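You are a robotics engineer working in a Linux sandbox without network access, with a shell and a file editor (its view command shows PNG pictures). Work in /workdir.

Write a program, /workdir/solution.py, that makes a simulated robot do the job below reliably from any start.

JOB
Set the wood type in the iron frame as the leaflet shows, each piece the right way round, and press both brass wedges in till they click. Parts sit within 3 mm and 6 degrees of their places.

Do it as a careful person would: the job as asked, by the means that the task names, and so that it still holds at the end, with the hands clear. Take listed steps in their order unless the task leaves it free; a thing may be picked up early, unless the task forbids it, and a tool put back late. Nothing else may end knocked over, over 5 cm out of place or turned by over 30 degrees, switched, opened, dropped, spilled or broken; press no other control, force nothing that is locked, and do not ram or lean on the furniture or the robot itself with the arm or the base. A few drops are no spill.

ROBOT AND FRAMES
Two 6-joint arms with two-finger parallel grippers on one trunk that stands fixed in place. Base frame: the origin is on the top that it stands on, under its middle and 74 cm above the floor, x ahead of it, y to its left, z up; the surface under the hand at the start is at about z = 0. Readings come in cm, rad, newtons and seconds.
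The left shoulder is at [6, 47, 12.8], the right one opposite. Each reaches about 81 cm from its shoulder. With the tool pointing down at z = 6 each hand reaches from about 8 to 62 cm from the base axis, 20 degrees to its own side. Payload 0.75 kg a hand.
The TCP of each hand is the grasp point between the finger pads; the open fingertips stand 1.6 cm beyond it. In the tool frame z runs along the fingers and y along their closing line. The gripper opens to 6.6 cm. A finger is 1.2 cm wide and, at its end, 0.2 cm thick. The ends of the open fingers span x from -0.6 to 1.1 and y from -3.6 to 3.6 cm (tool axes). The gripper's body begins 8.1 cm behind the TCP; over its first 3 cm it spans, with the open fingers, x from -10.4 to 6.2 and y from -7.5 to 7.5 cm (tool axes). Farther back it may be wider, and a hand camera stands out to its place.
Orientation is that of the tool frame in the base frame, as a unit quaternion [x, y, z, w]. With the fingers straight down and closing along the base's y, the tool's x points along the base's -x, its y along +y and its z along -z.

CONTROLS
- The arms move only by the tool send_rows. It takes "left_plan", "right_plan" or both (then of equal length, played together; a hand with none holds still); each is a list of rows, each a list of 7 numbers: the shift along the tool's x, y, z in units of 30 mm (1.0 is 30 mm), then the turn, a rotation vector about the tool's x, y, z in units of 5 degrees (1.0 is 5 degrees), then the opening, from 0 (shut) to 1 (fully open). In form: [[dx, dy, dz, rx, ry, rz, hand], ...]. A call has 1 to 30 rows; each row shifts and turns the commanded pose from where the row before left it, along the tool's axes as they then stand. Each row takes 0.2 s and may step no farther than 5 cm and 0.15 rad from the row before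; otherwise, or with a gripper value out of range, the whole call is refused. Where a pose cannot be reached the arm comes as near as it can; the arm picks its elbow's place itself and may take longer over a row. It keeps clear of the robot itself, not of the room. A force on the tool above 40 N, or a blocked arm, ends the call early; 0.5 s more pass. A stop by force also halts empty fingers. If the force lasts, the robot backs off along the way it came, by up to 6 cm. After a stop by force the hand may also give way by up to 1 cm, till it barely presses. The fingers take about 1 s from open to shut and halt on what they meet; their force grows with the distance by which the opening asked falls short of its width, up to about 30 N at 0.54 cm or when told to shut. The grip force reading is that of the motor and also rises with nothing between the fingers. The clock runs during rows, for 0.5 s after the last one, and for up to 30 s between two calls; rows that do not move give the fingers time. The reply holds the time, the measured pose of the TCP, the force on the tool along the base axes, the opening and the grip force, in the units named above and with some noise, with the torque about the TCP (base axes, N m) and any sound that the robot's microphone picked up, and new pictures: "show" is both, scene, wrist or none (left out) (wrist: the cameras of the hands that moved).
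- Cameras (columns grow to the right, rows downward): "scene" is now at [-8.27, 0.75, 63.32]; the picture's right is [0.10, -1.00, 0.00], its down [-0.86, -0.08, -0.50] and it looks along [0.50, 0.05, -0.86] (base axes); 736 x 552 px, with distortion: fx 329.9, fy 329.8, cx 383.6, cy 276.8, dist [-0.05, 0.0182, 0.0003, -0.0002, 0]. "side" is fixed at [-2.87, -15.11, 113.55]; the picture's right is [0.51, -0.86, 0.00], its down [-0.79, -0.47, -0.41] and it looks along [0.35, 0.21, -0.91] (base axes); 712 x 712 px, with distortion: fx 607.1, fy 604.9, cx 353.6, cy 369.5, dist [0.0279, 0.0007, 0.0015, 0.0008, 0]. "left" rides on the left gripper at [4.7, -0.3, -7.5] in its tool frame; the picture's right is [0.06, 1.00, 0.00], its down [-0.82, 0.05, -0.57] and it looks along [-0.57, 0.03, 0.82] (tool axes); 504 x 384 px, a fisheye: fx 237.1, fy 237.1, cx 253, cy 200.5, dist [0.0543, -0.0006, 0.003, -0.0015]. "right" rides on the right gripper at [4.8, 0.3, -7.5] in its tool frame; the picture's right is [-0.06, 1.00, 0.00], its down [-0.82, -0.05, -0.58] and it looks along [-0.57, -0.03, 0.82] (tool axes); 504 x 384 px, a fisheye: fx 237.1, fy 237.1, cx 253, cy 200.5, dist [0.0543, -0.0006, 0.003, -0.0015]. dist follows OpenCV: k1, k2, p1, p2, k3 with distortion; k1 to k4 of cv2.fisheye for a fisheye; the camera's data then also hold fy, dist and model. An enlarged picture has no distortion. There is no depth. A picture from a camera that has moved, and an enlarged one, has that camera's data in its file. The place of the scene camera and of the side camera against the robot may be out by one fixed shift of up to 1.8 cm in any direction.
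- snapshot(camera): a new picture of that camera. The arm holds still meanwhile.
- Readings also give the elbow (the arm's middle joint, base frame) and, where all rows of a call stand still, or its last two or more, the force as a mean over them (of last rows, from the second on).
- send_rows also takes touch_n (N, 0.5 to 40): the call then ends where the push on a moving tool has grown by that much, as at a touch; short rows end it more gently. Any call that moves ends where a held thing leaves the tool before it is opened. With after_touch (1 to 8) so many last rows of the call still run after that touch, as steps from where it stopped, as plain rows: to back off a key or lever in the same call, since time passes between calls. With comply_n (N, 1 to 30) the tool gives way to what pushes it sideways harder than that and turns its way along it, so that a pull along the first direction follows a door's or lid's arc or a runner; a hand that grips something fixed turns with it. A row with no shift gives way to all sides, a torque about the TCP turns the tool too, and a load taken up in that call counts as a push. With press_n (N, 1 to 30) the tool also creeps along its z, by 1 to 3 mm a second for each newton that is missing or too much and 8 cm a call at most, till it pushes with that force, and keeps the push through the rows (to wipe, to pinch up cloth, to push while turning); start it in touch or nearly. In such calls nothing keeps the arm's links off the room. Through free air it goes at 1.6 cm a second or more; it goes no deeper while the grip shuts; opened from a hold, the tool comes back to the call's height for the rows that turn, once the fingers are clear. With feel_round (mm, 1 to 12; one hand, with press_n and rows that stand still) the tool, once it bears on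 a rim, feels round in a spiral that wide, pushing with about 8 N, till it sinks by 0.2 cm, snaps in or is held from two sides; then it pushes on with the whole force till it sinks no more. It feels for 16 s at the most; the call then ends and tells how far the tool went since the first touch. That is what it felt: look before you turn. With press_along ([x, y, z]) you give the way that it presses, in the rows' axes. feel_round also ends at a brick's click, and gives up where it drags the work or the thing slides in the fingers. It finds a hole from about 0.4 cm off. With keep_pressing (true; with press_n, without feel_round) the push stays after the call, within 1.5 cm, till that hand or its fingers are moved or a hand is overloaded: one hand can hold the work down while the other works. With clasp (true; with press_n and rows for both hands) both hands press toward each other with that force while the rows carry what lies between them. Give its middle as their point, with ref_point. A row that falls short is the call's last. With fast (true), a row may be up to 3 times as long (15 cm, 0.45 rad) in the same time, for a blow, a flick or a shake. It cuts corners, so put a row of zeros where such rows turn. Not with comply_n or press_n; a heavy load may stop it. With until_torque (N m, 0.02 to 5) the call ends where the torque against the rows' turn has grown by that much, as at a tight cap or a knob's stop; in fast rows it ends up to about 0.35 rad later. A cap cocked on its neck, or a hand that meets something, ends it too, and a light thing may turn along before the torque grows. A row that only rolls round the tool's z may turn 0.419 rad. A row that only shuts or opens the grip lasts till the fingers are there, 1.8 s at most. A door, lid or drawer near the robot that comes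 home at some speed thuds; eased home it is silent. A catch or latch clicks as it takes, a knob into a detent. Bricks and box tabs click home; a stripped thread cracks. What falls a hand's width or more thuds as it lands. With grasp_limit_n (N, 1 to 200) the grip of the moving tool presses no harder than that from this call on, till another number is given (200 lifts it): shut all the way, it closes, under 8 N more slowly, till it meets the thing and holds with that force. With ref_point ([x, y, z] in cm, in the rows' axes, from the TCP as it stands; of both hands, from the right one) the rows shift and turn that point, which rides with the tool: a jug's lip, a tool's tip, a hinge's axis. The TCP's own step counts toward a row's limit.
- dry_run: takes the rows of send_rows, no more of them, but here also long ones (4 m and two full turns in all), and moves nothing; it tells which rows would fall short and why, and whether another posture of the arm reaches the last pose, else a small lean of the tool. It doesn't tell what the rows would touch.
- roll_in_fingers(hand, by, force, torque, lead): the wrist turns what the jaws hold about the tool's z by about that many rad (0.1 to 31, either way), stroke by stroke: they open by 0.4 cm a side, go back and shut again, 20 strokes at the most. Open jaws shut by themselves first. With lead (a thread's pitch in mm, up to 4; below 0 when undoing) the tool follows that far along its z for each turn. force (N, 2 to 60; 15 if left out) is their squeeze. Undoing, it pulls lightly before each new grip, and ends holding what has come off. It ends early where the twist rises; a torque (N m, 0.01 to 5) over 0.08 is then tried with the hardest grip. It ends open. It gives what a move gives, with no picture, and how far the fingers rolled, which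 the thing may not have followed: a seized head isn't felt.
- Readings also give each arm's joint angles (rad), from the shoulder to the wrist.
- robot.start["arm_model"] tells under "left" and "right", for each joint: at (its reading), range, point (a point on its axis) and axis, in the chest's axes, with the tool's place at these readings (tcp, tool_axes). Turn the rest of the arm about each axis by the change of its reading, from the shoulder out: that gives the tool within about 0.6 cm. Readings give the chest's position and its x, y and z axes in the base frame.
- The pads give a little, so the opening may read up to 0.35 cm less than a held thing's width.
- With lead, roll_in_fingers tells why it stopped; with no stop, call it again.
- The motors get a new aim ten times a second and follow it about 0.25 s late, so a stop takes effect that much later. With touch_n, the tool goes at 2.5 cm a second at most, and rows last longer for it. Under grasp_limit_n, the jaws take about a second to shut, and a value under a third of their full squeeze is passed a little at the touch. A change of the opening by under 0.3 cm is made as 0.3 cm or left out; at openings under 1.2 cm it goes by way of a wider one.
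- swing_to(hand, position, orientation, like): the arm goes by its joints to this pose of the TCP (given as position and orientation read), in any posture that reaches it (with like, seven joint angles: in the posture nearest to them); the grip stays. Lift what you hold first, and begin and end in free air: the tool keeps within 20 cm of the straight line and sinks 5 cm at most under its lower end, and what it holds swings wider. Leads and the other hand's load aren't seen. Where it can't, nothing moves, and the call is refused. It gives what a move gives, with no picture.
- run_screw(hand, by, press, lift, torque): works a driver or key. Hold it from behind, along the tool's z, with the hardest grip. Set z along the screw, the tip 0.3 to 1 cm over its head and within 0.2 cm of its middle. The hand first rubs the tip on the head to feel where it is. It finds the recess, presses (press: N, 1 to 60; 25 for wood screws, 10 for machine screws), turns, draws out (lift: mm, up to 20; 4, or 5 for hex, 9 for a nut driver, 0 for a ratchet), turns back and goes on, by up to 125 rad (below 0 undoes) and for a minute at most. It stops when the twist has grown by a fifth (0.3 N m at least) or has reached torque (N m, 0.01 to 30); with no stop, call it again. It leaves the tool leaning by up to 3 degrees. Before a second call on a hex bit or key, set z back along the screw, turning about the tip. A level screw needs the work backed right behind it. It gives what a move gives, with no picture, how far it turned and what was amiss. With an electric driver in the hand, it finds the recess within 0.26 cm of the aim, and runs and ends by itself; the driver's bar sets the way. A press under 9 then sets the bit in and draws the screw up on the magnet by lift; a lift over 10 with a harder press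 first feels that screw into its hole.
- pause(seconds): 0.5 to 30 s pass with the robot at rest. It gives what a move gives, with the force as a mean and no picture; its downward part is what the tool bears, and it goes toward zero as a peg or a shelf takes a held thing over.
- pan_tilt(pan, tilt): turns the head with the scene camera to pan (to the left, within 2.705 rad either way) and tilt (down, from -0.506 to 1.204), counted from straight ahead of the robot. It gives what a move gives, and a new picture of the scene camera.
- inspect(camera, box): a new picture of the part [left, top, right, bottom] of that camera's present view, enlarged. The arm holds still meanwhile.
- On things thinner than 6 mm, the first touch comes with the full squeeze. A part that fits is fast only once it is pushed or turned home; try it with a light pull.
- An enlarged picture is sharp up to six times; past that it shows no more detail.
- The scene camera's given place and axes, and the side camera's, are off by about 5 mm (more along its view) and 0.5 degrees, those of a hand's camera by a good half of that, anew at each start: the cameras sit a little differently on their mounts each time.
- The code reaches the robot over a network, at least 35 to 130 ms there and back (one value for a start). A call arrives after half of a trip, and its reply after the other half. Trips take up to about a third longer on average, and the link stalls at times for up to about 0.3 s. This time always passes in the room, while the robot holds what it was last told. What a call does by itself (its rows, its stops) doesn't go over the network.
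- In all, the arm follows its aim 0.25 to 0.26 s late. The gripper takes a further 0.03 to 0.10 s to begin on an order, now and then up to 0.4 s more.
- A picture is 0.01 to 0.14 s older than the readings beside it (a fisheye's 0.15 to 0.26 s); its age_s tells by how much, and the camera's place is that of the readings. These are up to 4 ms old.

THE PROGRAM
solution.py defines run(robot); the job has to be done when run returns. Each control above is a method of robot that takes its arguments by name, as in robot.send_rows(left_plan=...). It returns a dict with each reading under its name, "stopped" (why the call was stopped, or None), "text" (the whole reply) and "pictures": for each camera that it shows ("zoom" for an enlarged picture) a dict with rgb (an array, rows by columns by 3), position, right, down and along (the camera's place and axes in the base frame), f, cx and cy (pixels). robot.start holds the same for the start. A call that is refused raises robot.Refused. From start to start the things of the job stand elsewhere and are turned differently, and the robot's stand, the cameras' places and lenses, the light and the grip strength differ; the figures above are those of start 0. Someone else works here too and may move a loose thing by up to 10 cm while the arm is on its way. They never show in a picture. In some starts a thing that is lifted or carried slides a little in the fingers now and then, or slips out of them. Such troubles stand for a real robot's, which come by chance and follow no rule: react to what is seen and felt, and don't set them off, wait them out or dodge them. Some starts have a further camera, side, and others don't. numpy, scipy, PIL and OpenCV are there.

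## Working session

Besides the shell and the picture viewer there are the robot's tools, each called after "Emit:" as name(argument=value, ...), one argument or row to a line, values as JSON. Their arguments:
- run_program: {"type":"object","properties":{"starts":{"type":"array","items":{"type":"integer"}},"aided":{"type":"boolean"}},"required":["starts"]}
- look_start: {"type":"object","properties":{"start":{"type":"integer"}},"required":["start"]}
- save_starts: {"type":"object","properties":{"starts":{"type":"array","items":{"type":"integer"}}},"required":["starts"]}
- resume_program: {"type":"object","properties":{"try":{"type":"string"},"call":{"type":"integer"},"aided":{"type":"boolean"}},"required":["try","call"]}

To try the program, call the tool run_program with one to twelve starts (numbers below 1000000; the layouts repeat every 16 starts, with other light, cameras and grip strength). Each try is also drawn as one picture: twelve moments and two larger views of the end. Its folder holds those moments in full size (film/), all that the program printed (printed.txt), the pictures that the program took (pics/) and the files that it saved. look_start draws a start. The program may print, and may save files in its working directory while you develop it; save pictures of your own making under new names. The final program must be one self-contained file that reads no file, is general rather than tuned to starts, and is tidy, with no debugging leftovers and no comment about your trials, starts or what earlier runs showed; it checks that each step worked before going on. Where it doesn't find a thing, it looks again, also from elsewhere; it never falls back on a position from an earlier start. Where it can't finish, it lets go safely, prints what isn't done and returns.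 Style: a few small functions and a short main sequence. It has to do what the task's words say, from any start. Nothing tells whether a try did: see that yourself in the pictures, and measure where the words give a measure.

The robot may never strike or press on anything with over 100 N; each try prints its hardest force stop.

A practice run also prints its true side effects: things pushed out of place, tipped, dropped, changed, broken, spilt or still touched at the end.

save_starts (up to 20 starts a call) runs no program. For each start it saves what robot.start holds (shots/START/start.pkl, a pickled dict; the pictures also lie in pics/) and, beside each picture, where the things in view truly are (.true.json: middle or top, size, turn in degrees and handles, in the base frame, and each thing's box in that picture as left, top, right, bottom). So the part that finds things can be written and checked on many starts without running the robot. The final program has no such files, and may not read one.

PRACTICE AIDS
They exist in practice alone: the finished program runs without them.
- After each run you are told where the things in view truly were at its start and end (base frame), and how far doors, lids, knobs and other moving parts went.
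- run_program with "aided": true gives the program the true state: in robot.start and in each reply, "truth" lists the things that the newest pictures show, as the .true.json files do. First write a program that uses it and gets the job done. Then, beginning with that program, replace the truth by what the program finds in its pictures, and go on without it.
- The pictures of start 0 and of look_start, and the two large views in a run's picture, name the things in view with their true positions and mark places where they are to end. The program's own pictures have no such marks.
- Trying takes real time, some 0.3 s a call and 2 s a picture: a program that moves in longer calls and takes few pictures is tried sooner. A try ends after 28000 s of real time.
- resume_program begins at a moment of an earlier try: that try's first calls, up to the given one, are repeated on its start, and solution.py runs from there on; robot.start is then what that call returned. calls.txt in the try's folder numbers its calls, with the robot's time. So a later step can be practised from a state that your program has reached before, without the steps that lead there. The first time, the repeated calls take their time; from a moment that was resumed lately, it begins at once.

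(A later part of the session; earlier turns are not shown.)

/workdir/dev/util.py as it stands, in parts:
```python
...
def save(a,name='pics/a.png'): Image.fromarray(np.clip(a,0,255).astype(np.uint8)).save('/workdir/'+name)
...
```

Emit:
run_program(
  starts=[1024,1025,1026,1027,1028,1029,1030,1031,1033,1036,1037,1038],
)

```text
start 1024: the program ran to its end; ended at 1249 s after 583 calls; force stops 0; side effects: none; picture: runs/052_start1024/film.png
truly, at the start (base frame, cm): star type block middle [16.2, 28.2, 1.2], turned -61.0 degrees; letter s type block middle [43.1, 44.9, 1.2], turned 151.0 degrees; letter k type block middle [15.9, 22.1, 1.2], turned 122.0 degrees; letter n type block middle [31.8, 52.8, 1.2], turned -43.0 degrees; letter a type block middle [26.3, 47.2, 1.2], turned 87.0 degrees; letter h type block middle [30.9, 26.8, 1.2], turned 162.0 degrees; letter t type block middle [42.9, 32.6, 1.2], turned 56.0 degrees; heart type block middle [18.0, 14.1, 1.2], turned -5.0 degrees; diamond border strip middle [25.1, -12.3, 1.2], turned -8.0 degrees; spacing stick middle [35.3, -32.7, 0.7], turned -157.0 degrees; spacing stick middle [35.7, -22.5, 0.7], turned -2.0 degrees; long brass wedge middle [31.8, -44.2, 0.9], turned -135.0 degrees; short brass wedge middle [44.9, -46.5, 0.9], turned -168.0 degrees; leaflet middle [63.8, -16.6, 13.3], turned -88.0 degrees; type layout card middle [64.9, 26.3, 10.7], turned -98.0 degrees
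truly, at the end (base frame, cm): star type block middle [35.2, 14.5, 3.2], turned -90.0 degrees; letter s type block middle [35.1, 12.1, 3.2], turned 90.0 degrees; letter k type block middle [35.1, 9.5, 3.2], turned -90.0 degrees; letter n type block middle [35.1, 6.8, 3.2], turned -90.0 degrees; letter a type block middle [35.1, 3.9, 3.2], turned -90.0 degrees; letter h type block middle [35.1, 1.1, 3.2], turned -90.0 degrees; letter t type block middle [35.1, -1.4, 3.2], turned -90.0 degrees; heart type block middle [35.0, -3.7, 3.2], turned -90.0 degrees; diamond border strip middle [40.0, 5.0, 3.2], turned -90.0 degrees; spacing stick middle [31.9, 5.0, 2.7], turned 90.0 degrees; spacing stick middle [38.3, 5.0, 2.7], turned -90.0 degrees; long brass wedge middle [30.0, 5.0, 3.1], turned 90.0 degrees; short brass wedge middle [35.1, -5.9, 3.1], turned -91.0 degrees
Looking again, because the N block is not where it was.
The type is set, and both wedges have clicked.

start 1025: the program ran to its end; ended at 1264 s after 575 calls; force stops 0; side effects: none; picture: runs/052_start1025/film.png
truly, at the start (base frame, cm): star type block middle [9.0, 0.5, 1.2], turned 55.0 degrees; letter s type block middle [26.4, 29.6, 1.2], turned -109.0 degrees; letter k type block middle [29.0, 13.5, 1.2], turned -26.0 degrees; letter n type block middle [20.8, 20.5, 1.2], turned -155.0 degrees; letter a type block middle [42.4, 18.4, 1.2], turned 113.0 degrees; letter h type block middle [39.5, 12.1, 1.2], turned -68.0 degrees; letter t type block middle [34.4, 24.2, 1.2], turned -18.0 degrees; heart type block middle [31.0, 35.6, 1.2], turned -136.0 degrees; diamond border strip middle [9.9, -24.7, 1.2], turned 160.0 degrees; spacing stick middle [34.9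, -39.8, 0.7], turned 2.0 degrees; spacing stick middle [34.1, -47.1, 0.7], turned 162.0 degrees; long brass wedge middle [26.7, -63.0, 0.9], turned -98.0 degrees; short brass wedge middle [28.9, -56.1, 0.9], turned -171.0 degrees; leaflet middle [58.8, -30.1, 13.3], turned -95.0 degrees; type layout card middle [56.8, 18.1, 10.7], turned -93.0 degrees
truly, at the end (base frame, cm): star type block middle [30.1, -0.5, 3.2], turned -90.0 degrees; letter s type block middle [30.1, -2.9, 3.2], turned -90.0 degrees; letter k type block middle [30.1, -5.5, 3.2], turned -90.0 degrees; letter n type block middle [30.1, -8.2, 3.2], turned -90.0 degrees; letter a type block middle [30.1, -11.1, 3.2], turned -90.0 degrees; letter h type block middle [30.1, -13.9, 3.2], turned -90.0 degrees; letter t type block middle [30.1, -16.4, 3.2], turned -90.0 degrees; heart type block middle [30.1, -18.7, 3.2], turned -90.0 degrees; diamond border strip middle [34.9, -10.0, 3.2], turned 90.0 degrees; spacing stick middle [26.9, -10.0, 2.7], turned 90.0 degrees; spacing stick middle [33.3, -10.0, 2.7], turned -90.0 degrees; long brass wedge middle [24.9, -10.0, 3.1], turned 90.0 degrees; short brass wedge middle [30.1, -20.9, 3.1], turned -90.0 degrees; leaflet middle [58.8, -30.1, 13.3], turned -95.0 degrees
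Looking again, because the far stick is not where it was.
The type is set, and both wedges have clicked.

start 1026: the program ran to its end; ended at 1222 s after 550 calls; force stops 0; side effects: none; picture: runs/052_start1026/film.png
truly, at the start (base frame, cm): star type block middle [39.9, 39.8, 1.2], turned 36.0 degrees; letter s type block middle [49.3, 7.9, 1.2], turned 156.0 degrees; letter k type block middle [23.7, 17.9, 1.2], turned 110.0 degrees; letter n type block middle [38.0, 33.4, 1.2], turned 74.0 degrees; letter a type block middle [38.0, 14.7, 1.2], turned 63.0 degrees; letter h type block middle [30.6, 30.0, 1.2], turned 25.0 degrees; letter t type block middle [18.9, 6.6, 1.2], turned 52.0 degrees; heart type block middle [16.2, 29.6, 1.2], turned -144.0 degrees; diamond border strip middle [41.1, -27.1, 1.2], turned -179.0 degrees; spacing stick middle [19.5, -11.5, 0.7], turned -103.0 degrees; spacing stick middle [24.8, -37.3, 0.7], turned 7.0 degrees; long brass wedge middle [40.1, -50.4, 0.9], turned 49.0 degrees; short brass wedge middle [46.2, -51.2, 0.9], turned 40.0 degrees; type layout card middle [65.0, 20.2, 10.7], turned -100.0 degrees; leaflet middle [64.6, -29.4, 13.3], turned -94.0 degrees
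truly, at the end (base frame, cm): star type block middle [35.1, 4.5, 3.2], turned -90.0 degrees; letter s type block middle [35.1, 2.1, 3.2], turned 90.0 degrees; letter k type block middle [35.1, -0.5, 3.2], turned -90.0 degrees; letter n type block middle [35.1, -3.2, 3.2], turned 90.0 degrees; letter a type block middle [35.1, -6.1, 3.2], turned -90.0 degrees; letter h type block middle [35.1, -8.9, 3.2], turned 90.0 degrees; letter t type block middle [35.1, -11.4, 3.2], turned -90.0 degrees; heart type block middle [35.1, -13.7, 3.2], turned -90.0 degrees; diamond border strip middle [39.9, -5.0, 3.2], turned 90.0 degrees; spacing stick middle [31.9, -5.0, 2.7], turned -90.0 degrees; spacing stick middle [38.3, -5.0, 2.7], turned 90.0 degrees; long brass wedge middle [29.9, -5.0, 3.1], turned 90.0 degrees; short brass wedge middle [35.1, -15.9, 3.1], turned -90.0 degrees
Looking again, because the right arm was stopped: stopped in row 8 (right hand): the held thing left the tool; the commanded pose is now the measured one.
The type is set, and both wedges have clicked.

start 1027: the program ran to its end; ended at 1022 s after 496 calls; force stops 0; side effects: none; picture: runs/052_start1027/film.png
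truly, at the start (base frame, cm): star type block middle [18.3, 33.9, 1.2], turned -59.0 degrees; letter s type block middle [37.1, 22.2, 1.2], turned 88.0 degrees; letter k type block middle [38.6, 33.8, 1.2], turned -112.0 degrees; letter n type block middle [25.9, 31.5, 1.2], turned 153.0 degrees; letter a type block middle [38.3, 14.6, 1.2], turned -6.0 degrees; letter h type block middle [32.1, 27.7, 1.2], turned -152.0 degrees; letter t type block middle [39.3, -4.3, 1.2], turned -25.0 degrees; heart type block middle [27.4, 20.2, 1.2], turned 8.0 degrees; diamond border strip middle [10.7, 1.0, 1.2], turned -91.0 degrees; spacing stick middle [5.8, -23.5, 0.7], turned -159.0 degrees; spacing stick middle [29.0, -51.9, 0.7], turned 21.0 degrees; long brass wedge middle [29.6, -40.8, 0.9], turned 40.0 degrees; short brass wedge middle [29.4, -27.7, 0.9], turned 124.0 degrees; type layout card middle [55.3, 19.9, 10.7], turned -100.0 degrees; leaflet middle [54.3, -24.2, 13.3], turned -93.0 degrees
truly, at the end (base frame, cm): star type block middle [25.0, 9.5, 3.2], turned -90.0 degrees; letter s type block middle [25.0, 7.1, 3.2], turned 90.0 degrees; letter k type block middle [25.1, 4.5, 3.2], turned -90.0 degrees; letter n type block middle [25.1, 1.8, 3.2], turned 90.0 degrees; letter a type block middle [25.1, -1.1, 3.2], turned -90.0 degrees; letter h type block middle [25.1, -3.9, 3.2], turned -90.0 degrees; letter t type block middle [25.1, -6.4, 3.2], turned -90.0 degrees; heart type block middle [25.1, -8.7, 3.2], turned -90.0 degrees; diamond border strip middle [30.0, 0.0, 3.2], turned -90.0 degrees; spacing stick middle [21.9, 0.0, 2.7], turned -90.0 degrees; spacing stick middle [28.3, 0.0, 2.7], turned 90.0 degrees; long brass wedge middle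 [19.9, 0.0, 3.1], turned -90.0 degrees; short brass wedge middle [25.1, -10.8, 3.1], turned -90.0 degrees; ink pad middle [51.5, -56.0, 0.8], turned -82.0 degrees; leaflet middle [54.3, -24.2, 13.3], turned -93.0 degrees
The type is set, and both wedges have clicked.

start 1028: the program ran to its end; ended at 1239 s after 588 calls; force stops 0; side effects: none; picture: runs/052_start1028/film.png
truly, at the start (base frame, cm): star type block middle [20.7, 37.8, 1.2], turned 144.0 degrees; letter s type block middle [45.2, 23.6, 1.2], turned -132.0 degrees; letter k type block middle [26.6, 23.6, 1.2], turned -10.0 degrees; letter n type block middle [10.7, 21.5, 1.2], turned 168.0 degrees; letter a type block middle [39.3, 43.0, 1.2], turned -23.0 degrees; letter h type block middle [36.1, 23.8, 1.2], turned -9.0 degrees; letter t type block middle [12.3, 12.9, 1.2], turned -129.0 degrees; heart type block middle [30.4, 33.1, 1.2], turned -19.0 degrees; diamond border strip middle [24.2, -21.2, 1.2], turned 4.0 degrees; spacing stick middle [30.8, -25.9, 0.7], turned 2.0 degrees; spacing stick middle [14.7, -1.7, 0.7], turned 96.0 degrees; long brass wedge middle [27.8, -42.2, 0.9], turned -55.0 degrees; short brass wedge middle [37.6, -33.5, 0.9], turned 64.0 degrees; leaflet middle [57.4, -19.4, 13.3], turned -89.0 degrees; type layout card middle [60.4, 24.5, 10.7], turned -81.0 degrees
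truly, at the end (base frame, cm): star type block middle [30.2, 9.5, 3.2], turned -90.0 degrees; letter s type block middle [30.1, 7.1, 3.2], turned -90.0 degrees; letter k type block middle [30.1, 4.5, 3.2], turned -90.0 degrees; letter n type block middle [30.1, 1.8, 3.2], turned -90.0 degrees; letter a type block middle [30.1, -1.1, 3.2], turned -90.0 degrees; letter h type block middle [30.1, -3.9, 3.2], turned -90.0 degrees; letter t type block middle [30.1, -6.4, 3.2], turned -90.0 degrees; heart type block middle [30.0, -8.7, 3.2], turned -91.0 degrees; diamond border strip middle [35.0, 0.0, 3.2], turned 90.0 degrees; spacing stick middle [33.3, 0.0, 2.7], turned 90.0 degrees; spacing stick middle [26.9, 0.0, 2.7], turned 90.0 degrees; long brass wedge middle [24.9, 0.0, 3.1], turned 89.0 degrees; short brass wedge middle [30.1, -10.9, 3.1], turned -89.0 degrees; ink pad middle [56.5, -56.0, 0.8], turned -82.0 degrees
Looking again, because the right arm was stopped: stopped in row 19 (right hand): the held thing left the tool; the commanded pose is now the measured one.
Looking again, because the S block is not where it was.
The type is set, and both wedges have clicked.

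start 1029: the program ran to its end; ended at 1175 s after 569 calls; force stops 0; side effects: none; picture: runs/052_start1029/film.png
truly, at the start (base frame, cm): star type block middle [30.4, 51.4, 1.2], turned 11.0 degrees; letter s type block middle [42.5, 21.4, 1.2], turned 95.0 degrees; letter k type block middle [11.1, -4.9, 1.2], turned 170.0 degrees; letter n type block middle [46.9, 47.4, 1.2], turned 147.0 degrees; letter a type block middle [35.9, 46.1, 1.2], turned -174.0 degrees; letter h type block middle [24.7, 28.0, 1.2], turned 139.0 degrees; letter t type block middle [29.9, 35.7, 1.2], turned 12.0 degrees; heart type block middle [11.5, 12.6, 1.2], turned 73.0 degrees; diamond border strip middle [32.2, -18.4, 1.2], turned 174.0 degrees; spacing stick middle [21.5, -24.0, 0.7], turned 174.0 degrees; spacing stick middle [26.9, -36.1, 0.7], turned 2.0 degrees; long brass wedge middle [10.2, -30.6, 0.9], turned 83.0 degrees; short brass wedge middle [42.0, -49.1, 0.9], turned 38.0 degrees; leaflet middle [58.7, -19.4, 13.3], turned -85.0 degrees; type layout card middle [58.1, 22.6, 10.7], turned -84.0 degrees
truly, at the end (base frame, cm): star type block middle [30.2, 9.5, 3.2], turned -90.0 degrees; letter s type block middle [30.2, 7.1, 3.2], turned 90.0 degrees; letter k type block middle [30.1, 4.5, 3.2], turned -90.0 degrees; letter n type block middle [30.1, 1.8, 3.2], turned 90.0 degrees; letter a type block middle [30.1, -1.1, 3.2], turned -90.0 degrees; letter h type block middle [30.1, -3.9, 3.2], turned 90.0 degrees; letter t type block middle [30.1, -6.4, 3.2], turned -90.0 degrees; heart type block middle [30.1, -8.7, 3.2], turned -90.0 degrees; diamond border strip middle [35.0, 0.0, 3.2], turned 90.0 degrees; spacing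 stick middle [27.0, -0.1, 2.7], turned 90.0 degrees; spacing stick middle [33.3, 0.0, 2.7], turned -90.0 degrees; long brass wedge middle [24.9, 0.0, 3.1], turned 90.0 degrees; short brass wedge middle [30.1, -10.9, 3.1], turned -91.0 degrees
Looking again, because the near stick is not where it was.
The type is set, and both wedges have clicked.

start 1030: the program ran to its end; ended at 1203 s after 564 calls; force stops 0; side effects: none; picture: runs/052_start1030/film.png
truly, at the start (base frame, cm): star type block middle [22.8, 20.4, 1.2], turned 3.0 degrees; letter s type block middle [38.4, 39.7, 1.2], turned -99.0 degrees; letter k type block middle [31.9, 49.5, 1.2], turned -15.0 degrees; letter n type block middle [27.1, 35.9, 1.2], turned 74.0 degrees; letter a type block middle [47.8, 21.7, 1.2], turned 113.0 degrees; letter h type block middle [10.5, 3.6, 1.2], turned -81.0 degrees; letter t type block middle [29.4, 24.4, 1.2], turned -47.0 degrees; heart type block middle [43.2, 8.6, 1.2], turned 148.0 degrees; diamond border strip middle [27.4, -21.7, 1.2], turned 5.0 degrees; spacing stick middle [32.3, -27.0, 0.7], turned -5.0 degrees; spacing stick middle [34.0, -51.0, 0.7], turned -11.0 degrees; long brass wedge middle [23.1, -34.0, 0.9], turned 112.0 degrees; short brass wedge middle [34.6, -40.4, 0.9], turned -153.0 degrees; leaflet middle [58.6, -25.7, 13.3], turned -83.0 degrees; type layout card middle [62.2, 19.2, 10.7], turned -86.0 degrees
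truly, at the end (base frame, cm): star type block middle [30.1, 9.5, 3.2], turned -90.0 degrees; letter s type block middle [30.1, 7.1, 3.2], turned -90.0 degrees; letter k type block middle [30.1, 4.5, 3.2], turned -90.0 degrees; letter n type block middle [30.1, 1.8, 3.2], turned 90.0 degrees; letter a type block middle [30.1, -1.1, 3.2], turned -90.0 degrees; letter h type block middle [30.1, -3.9, 3.2], turned -90.0 degrees; letter t type block middle [30.1, -6.4, 3.2], turned -90.0 degrees; heart type block middle [30.1, -8.7, 3.2], turned -90.0 degrees; diamond border strip middle [34.9, 0.0, 3.2], turned 90.0 degrees; spacing stick middle [27.0, 0.0, 2.7], turned 90.0 degrees; spacing stick middle [33.3, 0.0, 2.7], turned -90.0 degrees; long brass wedge middle [24.9, 0.0, 3.1], turned 90.0 degrees; short brass wedge middle [30.1, -10.9, 3.1], turned -91.0 degrees
Looking again, because the diamond strip is not where it was.
The type is set, and both wedges have clicked.

start 1031: the program ran to its end; ended at 1449 s after 649 calls; force stops 0; side effects: none; picture: runs/052_start1031/film.png
truly, at the start (base frame, cm): star type block middle [45.9, 22.9, 1.2], turned -166.0 degrees; letter s type block middle [29.6, 51.0, 1.2], turned -19.0 degrees; letter k type block middle [18.9, 33.2, 1.2], turned -153.0 degrees; letter n type block middle [22.1, 24.7, 1.2], turned 104.0 degrees; letter a type block middle [46.4, 50.4, 1.2], turned -133.0 degrees; letter h type block middle [32.6, 32.5, 1.2], turned -113.0 degrees; letter t type block middle [37.8, 38.6, 1.2], turned 27.0 degrees; heart type block middle [39.7, 57.7, 1.2], turned 154.0 degrees; diamond border strip middle [41.9, -21.3, 1.2], turned 119.0 degrees; spacing stick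 middle [14.1, -28.9, 0.7], turned -85.0 degrees; spacing stick middle [36.6, -43.2, 0.7], turned -151.0 degrees; long brass wedge middle [19.7, -12.0, 0.9], turned 48.0 degrees; short brass wedge middle [20.9, -20.6, 0.9], turned -176.0 degrees; type layout card middle [60.0, 23.8, 10.7], turned -82.0 degrees; leaflet middle [61.7, -19.2, 13.3], turned -88.0 degrees
truly, at the end (base frame, cm): star type block middle [35.2, 14.5, 3.2], turned -90.0 degrees; letter s type block middle [35.1, 12.1, 3.2], turned -90.0 degrees; letter k type block middle [35.1, 9.5, 3.2], turned -90.0 degrees; letter n type block middle [35.1, 6.8, 3.2], turned 90.0 degrees; letter a type block middle [35.1, 3.9, 3.2], turned -90.0 degrees; letter h type block middle [35.1, 1.1, 3.2], turned -90.0 degrees; letter t type block middle [35.1, -1.4, 3.2], turned -90.0 degrees; heart type block middle [35.0, -3.7, 3.2], turned -90.0 degrees; diamond border strip middle [40.0, 5.0, 3.2], turned 90.0 degrees; spacing stick middle [31.9, 4.9, 2.7], turned 90.0 degrees; spacing stick middle [38.3, 5.0, 2.7], turned -90.0 degrees; long brass wedge middle [30.0, 5.0, 3.1], turned 89.0 degrees; short brass wedge middle [35.1, -5.9, 3.1], turned -90.0 degrees
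Looking again, because the diamond strip is not where it was.
Looking again, because the long wedge is not where it was.
The type is set, and both wedges have clicked.

start 1033: the program ran to its end; ended at 1328 s after 588 calls; force stops 0; side effects: none; picture: runs/052_start1033/film.png
truly, at the start (base frame, cm): star type block middle [46.3, 6.0, 1.2], turned 133.0 degrees; letter s type block middle [23.8, 6.8, 1.2], turned -91.0 degrees; letter k type block middle [47.2, 15.9, 1.2], turned -57.0 degrees; letter n type block middle [16.4, 31.7, 1.2], turned -45.0 degrees; letter a type block middle [33.6, 7.5, 1.2], turned -10.0 degrees; letter h type block middle [17.5, 0.9, 1.2], turned -30.0 degrees; letter t type block middle [21.7, 22.7, 1.2], turned -76.0 degrees; heart type block middle [33.8, 29.0, 1.2], turned 129.0 degrees; diamond border strip middle [39.5, -42.8, 1.2], turned -95.0 degrees; spacing stick middle [30.5, -63.3, 0.7], turned -2.0 degrees; spacing stick middle [18.4, -33.5, 0.7], turned -29.0 degrees; long brass wedge middle [46.0, -37.6, 0.9], turned 108.0 degrees; short brass wedge middle [44.8, -54.0, 0.9], turned -54.0 degrees; type layout card middle [65.7, 7.7, 10.7], turned -96.0 degrees; leaflet middle [61.2, -35.6, 13.3], turned -95.0 degrees
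truly, at the end (base frame, cm): star type block middle [35.1, -5.5, 3.2], turned -90.0 degrees; letter s type block middle [35.1, -7.9, 3.2], turned -90.0 degrees; letter k type block middle [35.1, -10.5, 3.2], turned -90.0 degrees; letter n type block middle [35.1, -13.2, 3.2], turned 90.0 degrees; letter a type block middle [35.1, -16.1, 3.2], turned -90.0 degrees; letter h type block middle [35.1, -18.9, 3.2], turned -90.0 degrees; letter t type block middle [35.1, -21.4, 3.2], turned -90.0 degrees; heart type block middle [35.1, -23.7, 3.2], turned -90.0 degrees; diamond border strip middle [39.9, -15.0, 3.2], turned -90.0 degrees; spacing stick middle [38.3, -15.0, 2.7], turned 90.0 degrees; spacing stick middle [31.9, -15.0, 2.7], turned -90.0 degrees; long brass wedge middle [29.9, -15.0, 3.1], turned -90.0 degrees; short brass wedge middle [35.1, -25.9, 3.1], turned -90.0 degrees; leaflet middle [61.2, -35.6, 13.3], turned -95.0 degrees
The type is set, and both wedges have clicked.

start 1036: the program ran to its end; ended at 1266 s after 559 calls; force stops 0; side effects: none; picture: runs/052_start1036/film.png
truly, at the start (base frame, cm): star type block middle [27.9, 49.1, 1.2], turned 172.0 degrees; letter s type block middle [42.8, 14.3, 1.2], turned 163.0 degrees; letter k type block middle [44.1, -1.0, 1.2], turned -146.0 degrees; letter n type block middle [15.2, 27.1, 1.2], turned -4.0 degrees; letter a type block middle [36.1, 19.9, 1.2], turned -88.0 degrees; letter h type block middle [40.4, 37.2, 1.2], turned -163.0 degrees; letter t type block middle [18.1, 10.6, 1.2], turned -86.0 degrees; heart type block middle [24.5, 39.3, 1.2], turned -11.0 degrees; diamond border strip middle [30.6, -36.1, 1.2], turned 171.0 degrees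; spacing stick middle [21.8, -24.8, 0.7], turned 0.0 degrees; spacing stick middle [23.7, -29.5, 0.7], turned 179.0 degrees; long brass wedge middle [24.1, -44.9, 0.9], turned 93.0 degrees; short brass wedge middle [30.9, -44.1, 0.9], turned 30.0 degrees; type layout card middle [57.0, 26.0, 10.7], turned -99.0 degrees; leaflet middle [60.4, -20.0, 13.3], turned -87.0 degrees
truly, at the end (base frame, cm): star type block middle [30.0, 9.5, 3.2], turned -90.0 degrees; letter s type block middle [30.0, 7.1, 3.2], turned -90.0 degrees; letter k type block middle [30.1, 4.5, 3.2], turned -90.0 degrees; letter n type block middle [30.1, 1.8, 3.2], turned -90.0 degrees; letter a type block middle [30.1, -1.1, 3.2], turned -90.0 degrees; letter h type block middle [30.1, -3.9, 3.2], turned 90.0 degrees; letter t type block middle [30.1, -6.4, 3.2], turned -90.0 degrees; heart type block middle [30.1, -8.7, 3.2], turned -90.0 degrees; diamond border strip middle [35.0, -0.1, 3.2], turned 90.0 degrees; spacing stick middle [33.3, 0.0, 2.7], turned -90.0 degrees; spacing stick middle [26.9, 0.0, 2.7], turned -90.0 degrees; long brass wedge middle [24.9, 0.0, 3.1], turned 90.0 degrees; short brass wedge middle [30.1, -10.9, 3.1], turned -90.0 degrees; type layout card middle [57.0, 26.0, 10.7], turned -99.0 degrees
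The type is set, and both wedges have clicked.

start 1037: the program ran to its end; ended at 1210 s after 539 calls; force stops 0; side effects: none; picture: runs/052_start1037/film.png
truly, at the start (base frame, cm): star type block middle [18.0, 12.2, 1.2], turned 102.0 degrees; letter s type block middle [13.2, 30.3, 1.2], turned 135.0 degrees; letter k type block middle [43.8, -11.0, 1.2], turned -11.0 degrees; letter n type block middle [33.7, 18.9, 1.2], turned -18.0 degrees; letter a type block middle [40.2, 48.0, 1.2], turned 140.0 degrees; letter h type block middle [16.8, -9.2, 1.2], turned 154.0 degrees; letter t type block middle [23.3, 23.3, 1.2], turned 147.0 degrees; heart type block middle [43.4, -1.0, 1.2], turned 10.0 degrees; diamond border strip middle [34.8, -20.5, 1.2], turned 4.0 degrees; spacing stick middle [28.2, -27.4, 0.7], turned -14.0 degrees; spacing stick middle [35.2, -41.8, 0.7], turned -15.0 degrees; long brass wedge middle [10.9, -32.6, 0.9], turned -18.0 degrees; short brass wedge middle [31.4, -34.9, 0.9], turned 106.0 degrees; leaflet middle [58.3, -19.8, 13.3], turned -89.0 degrees; type layout card middle [57.5, 26.1, 10.7], turned -85.0 degrees
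truly, at the end (base frame, cm): star type block middle [30.1, 9.5, 3.2], turned -90.0 degrees; letter s type block middle [30.1, 7.1, 3.2], turned 90.0 degrees; letter k type block middle [30.1, 4.5, 3.2], turned -90.0 degrees; letter n type block middle [30.1, 1.8, 3.2], turned -90.0 degrees; letter a type block middle [30.1, -1.1, 3.2], turned -90.0 degrees; letter h type block middle [30.1, -3.9, 3.2], turned 90.0 degrees; letter t type block middle [30.1, -6.4, 3.2], turned -90.0 degrees; heart type block middle [30.1, -8.7, 3.2], turned -90.0 degrees; diamond border strip middle [35.0, 0.0, 3.2], turned -90.0 degrees; spacing stick middle [26.9, 0.0, 2.7], turned 90.0 degrees; spacing stick middle [33.3, 0.0, 2.7], turned -90.0 degrees; long brass wedge middle [24.9, 0.0, 3.1], turned 90.0 degrees; short brass wedge middle [30.1, -10.9, 3.1], turned -90.0 degrees
The type is set, and both wedges have clicked.

start 1038: the program ran to its end; ended at 1379 s after 629 calls; force stops 0; side effects: none; picture: runs/052_start1038/film.png
truly, at the start (base frame, cm): star type block middle [31.7, 10.8, 1.2], turned -139.0 degrees; letter s type block middle [26.5, 19.4, 1.2], turned -134.0 degrees; letter k type block middle [15.6, 0.5, 1.2], turned 17.0 degrees; letter n type block middle [36.5, 21.1, 1.2], turned 164.0 degrees; letter a type block middle [32.6, 35.6, 1.2], turned 47.0 degrees; letter h type block middle [45.5, -0.5, 1.2], turned 149.0 degrees; letter t type block middle [19.7, 28.8, 1.2], turned 151.0 degrees; heart type block middle [15.6, 35.7, 1.2], turned -132.0 degrees; diamond border strip middle [13.3, -26.1, 1.2], turned 3.0 degrees; spacing stick middle [28.5, -34.0, 0.7], turned 2.0 degrees; spacing stick middle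 [38.4, -54.8, 0.7], turned 104.0 degrees; long brass wedge middle [19.3, -41.9, 0.9], turned 119.0 degrees; short brass wedge middle [29.7, -52.2, 0.9], turned 15.0 degrees; type layout card middle [60.5, 13.3, 10.7], turned -87.0 degrees; leaflet middle [56.6, -28.7, 13.3], turned -89.0 degrees
truly, at the end (base frame, cm): star type block middle [30.0, -0.5, 3.2], turned -90.0 degrees; letter s type block middle [30.0, -2.9, 3.2], turned -90.0 degrees; letter k type block middle [30.0, -5.5, 3.2], turned -90.0 degrees; letter n type block middle [30.1, -8.2, 3.2], turned -90.0 degrees; letter a type block middle [30.1, -11.1, 3.2], turned -90.0 degrees; letter h type block middle [30.1, -13.9, 3.2], turned 90.0 degrees; letter t type block middle [30.1, -16.4, 3.2], turned -90.0 degrees; heart type block middle [30.1, -18.7, 3.2], turned -90.0 degrees; diamond border strip middle [34.9, -10.0, 3.2], turned -90.0 degrees; spacing stick middle [26.9, -10.0, 2.7], turned 90.0 degrees; spacing stick middle [33.3, -10.0, 2.7], turned 90.0 degrees; long brass wedge middle [24.9, -10.0, 3.1], turned 90.0 degrees; short brass wedge middle [30.1, -20.9, 3.1], turned -90.0 degrees; leaflet middle [56.6, -28.7, 13.3], turned -89.0 degrees
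Looking again, because the diamond strip is not where it was.
Looking again, because the right arm was stopped: stopped in row 18 (right hand): the held thing left the tool; the commanded pose is now the measured one.
The type is set, and both wedges have clicked.
```

```bash
cd /workdir; grep FAIL /tmp/fake_b.txt | cut -c1-200; cmp solution.py dev/versions/final_v4.py && echo "solution.py is the version that was tried"; grep -c "left the tool" runs/052_*/printed.txt | grep -v ":0"; grep -l "not where it was" runs/052_*/printed.txt | wc -l; python -c "
from PIL import Image
im=Image.open('runs/052_start1038/film.png'); print(im.size); im.thumbnail((1100,1100)); im.save('pics/end_1038.png')"
```

```text
202 FAIL start243 T block moved [46. -1.] [0. 0. 1.] moves 0 {'no hand can get at the T block': 4}  35s
{('block', 'ok'): 204, ('block', 'FAIL'): 1}
solution.py is the version that was tried
runs/052_start1026/printed.txt:1
runs/052_start1028/printed.txt:1
runs/052_start1038/printed.txt:1
7
(1280, 1000)
```

View /workdir/pics/end_1038.png

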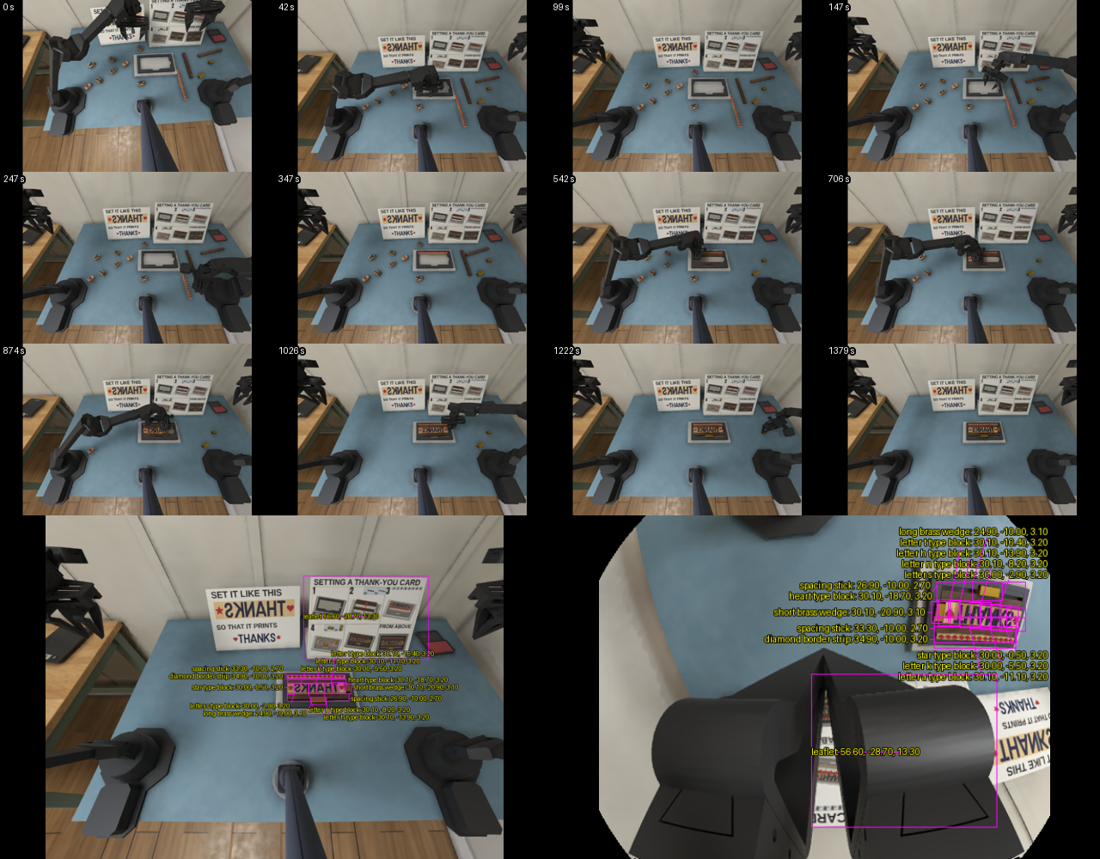

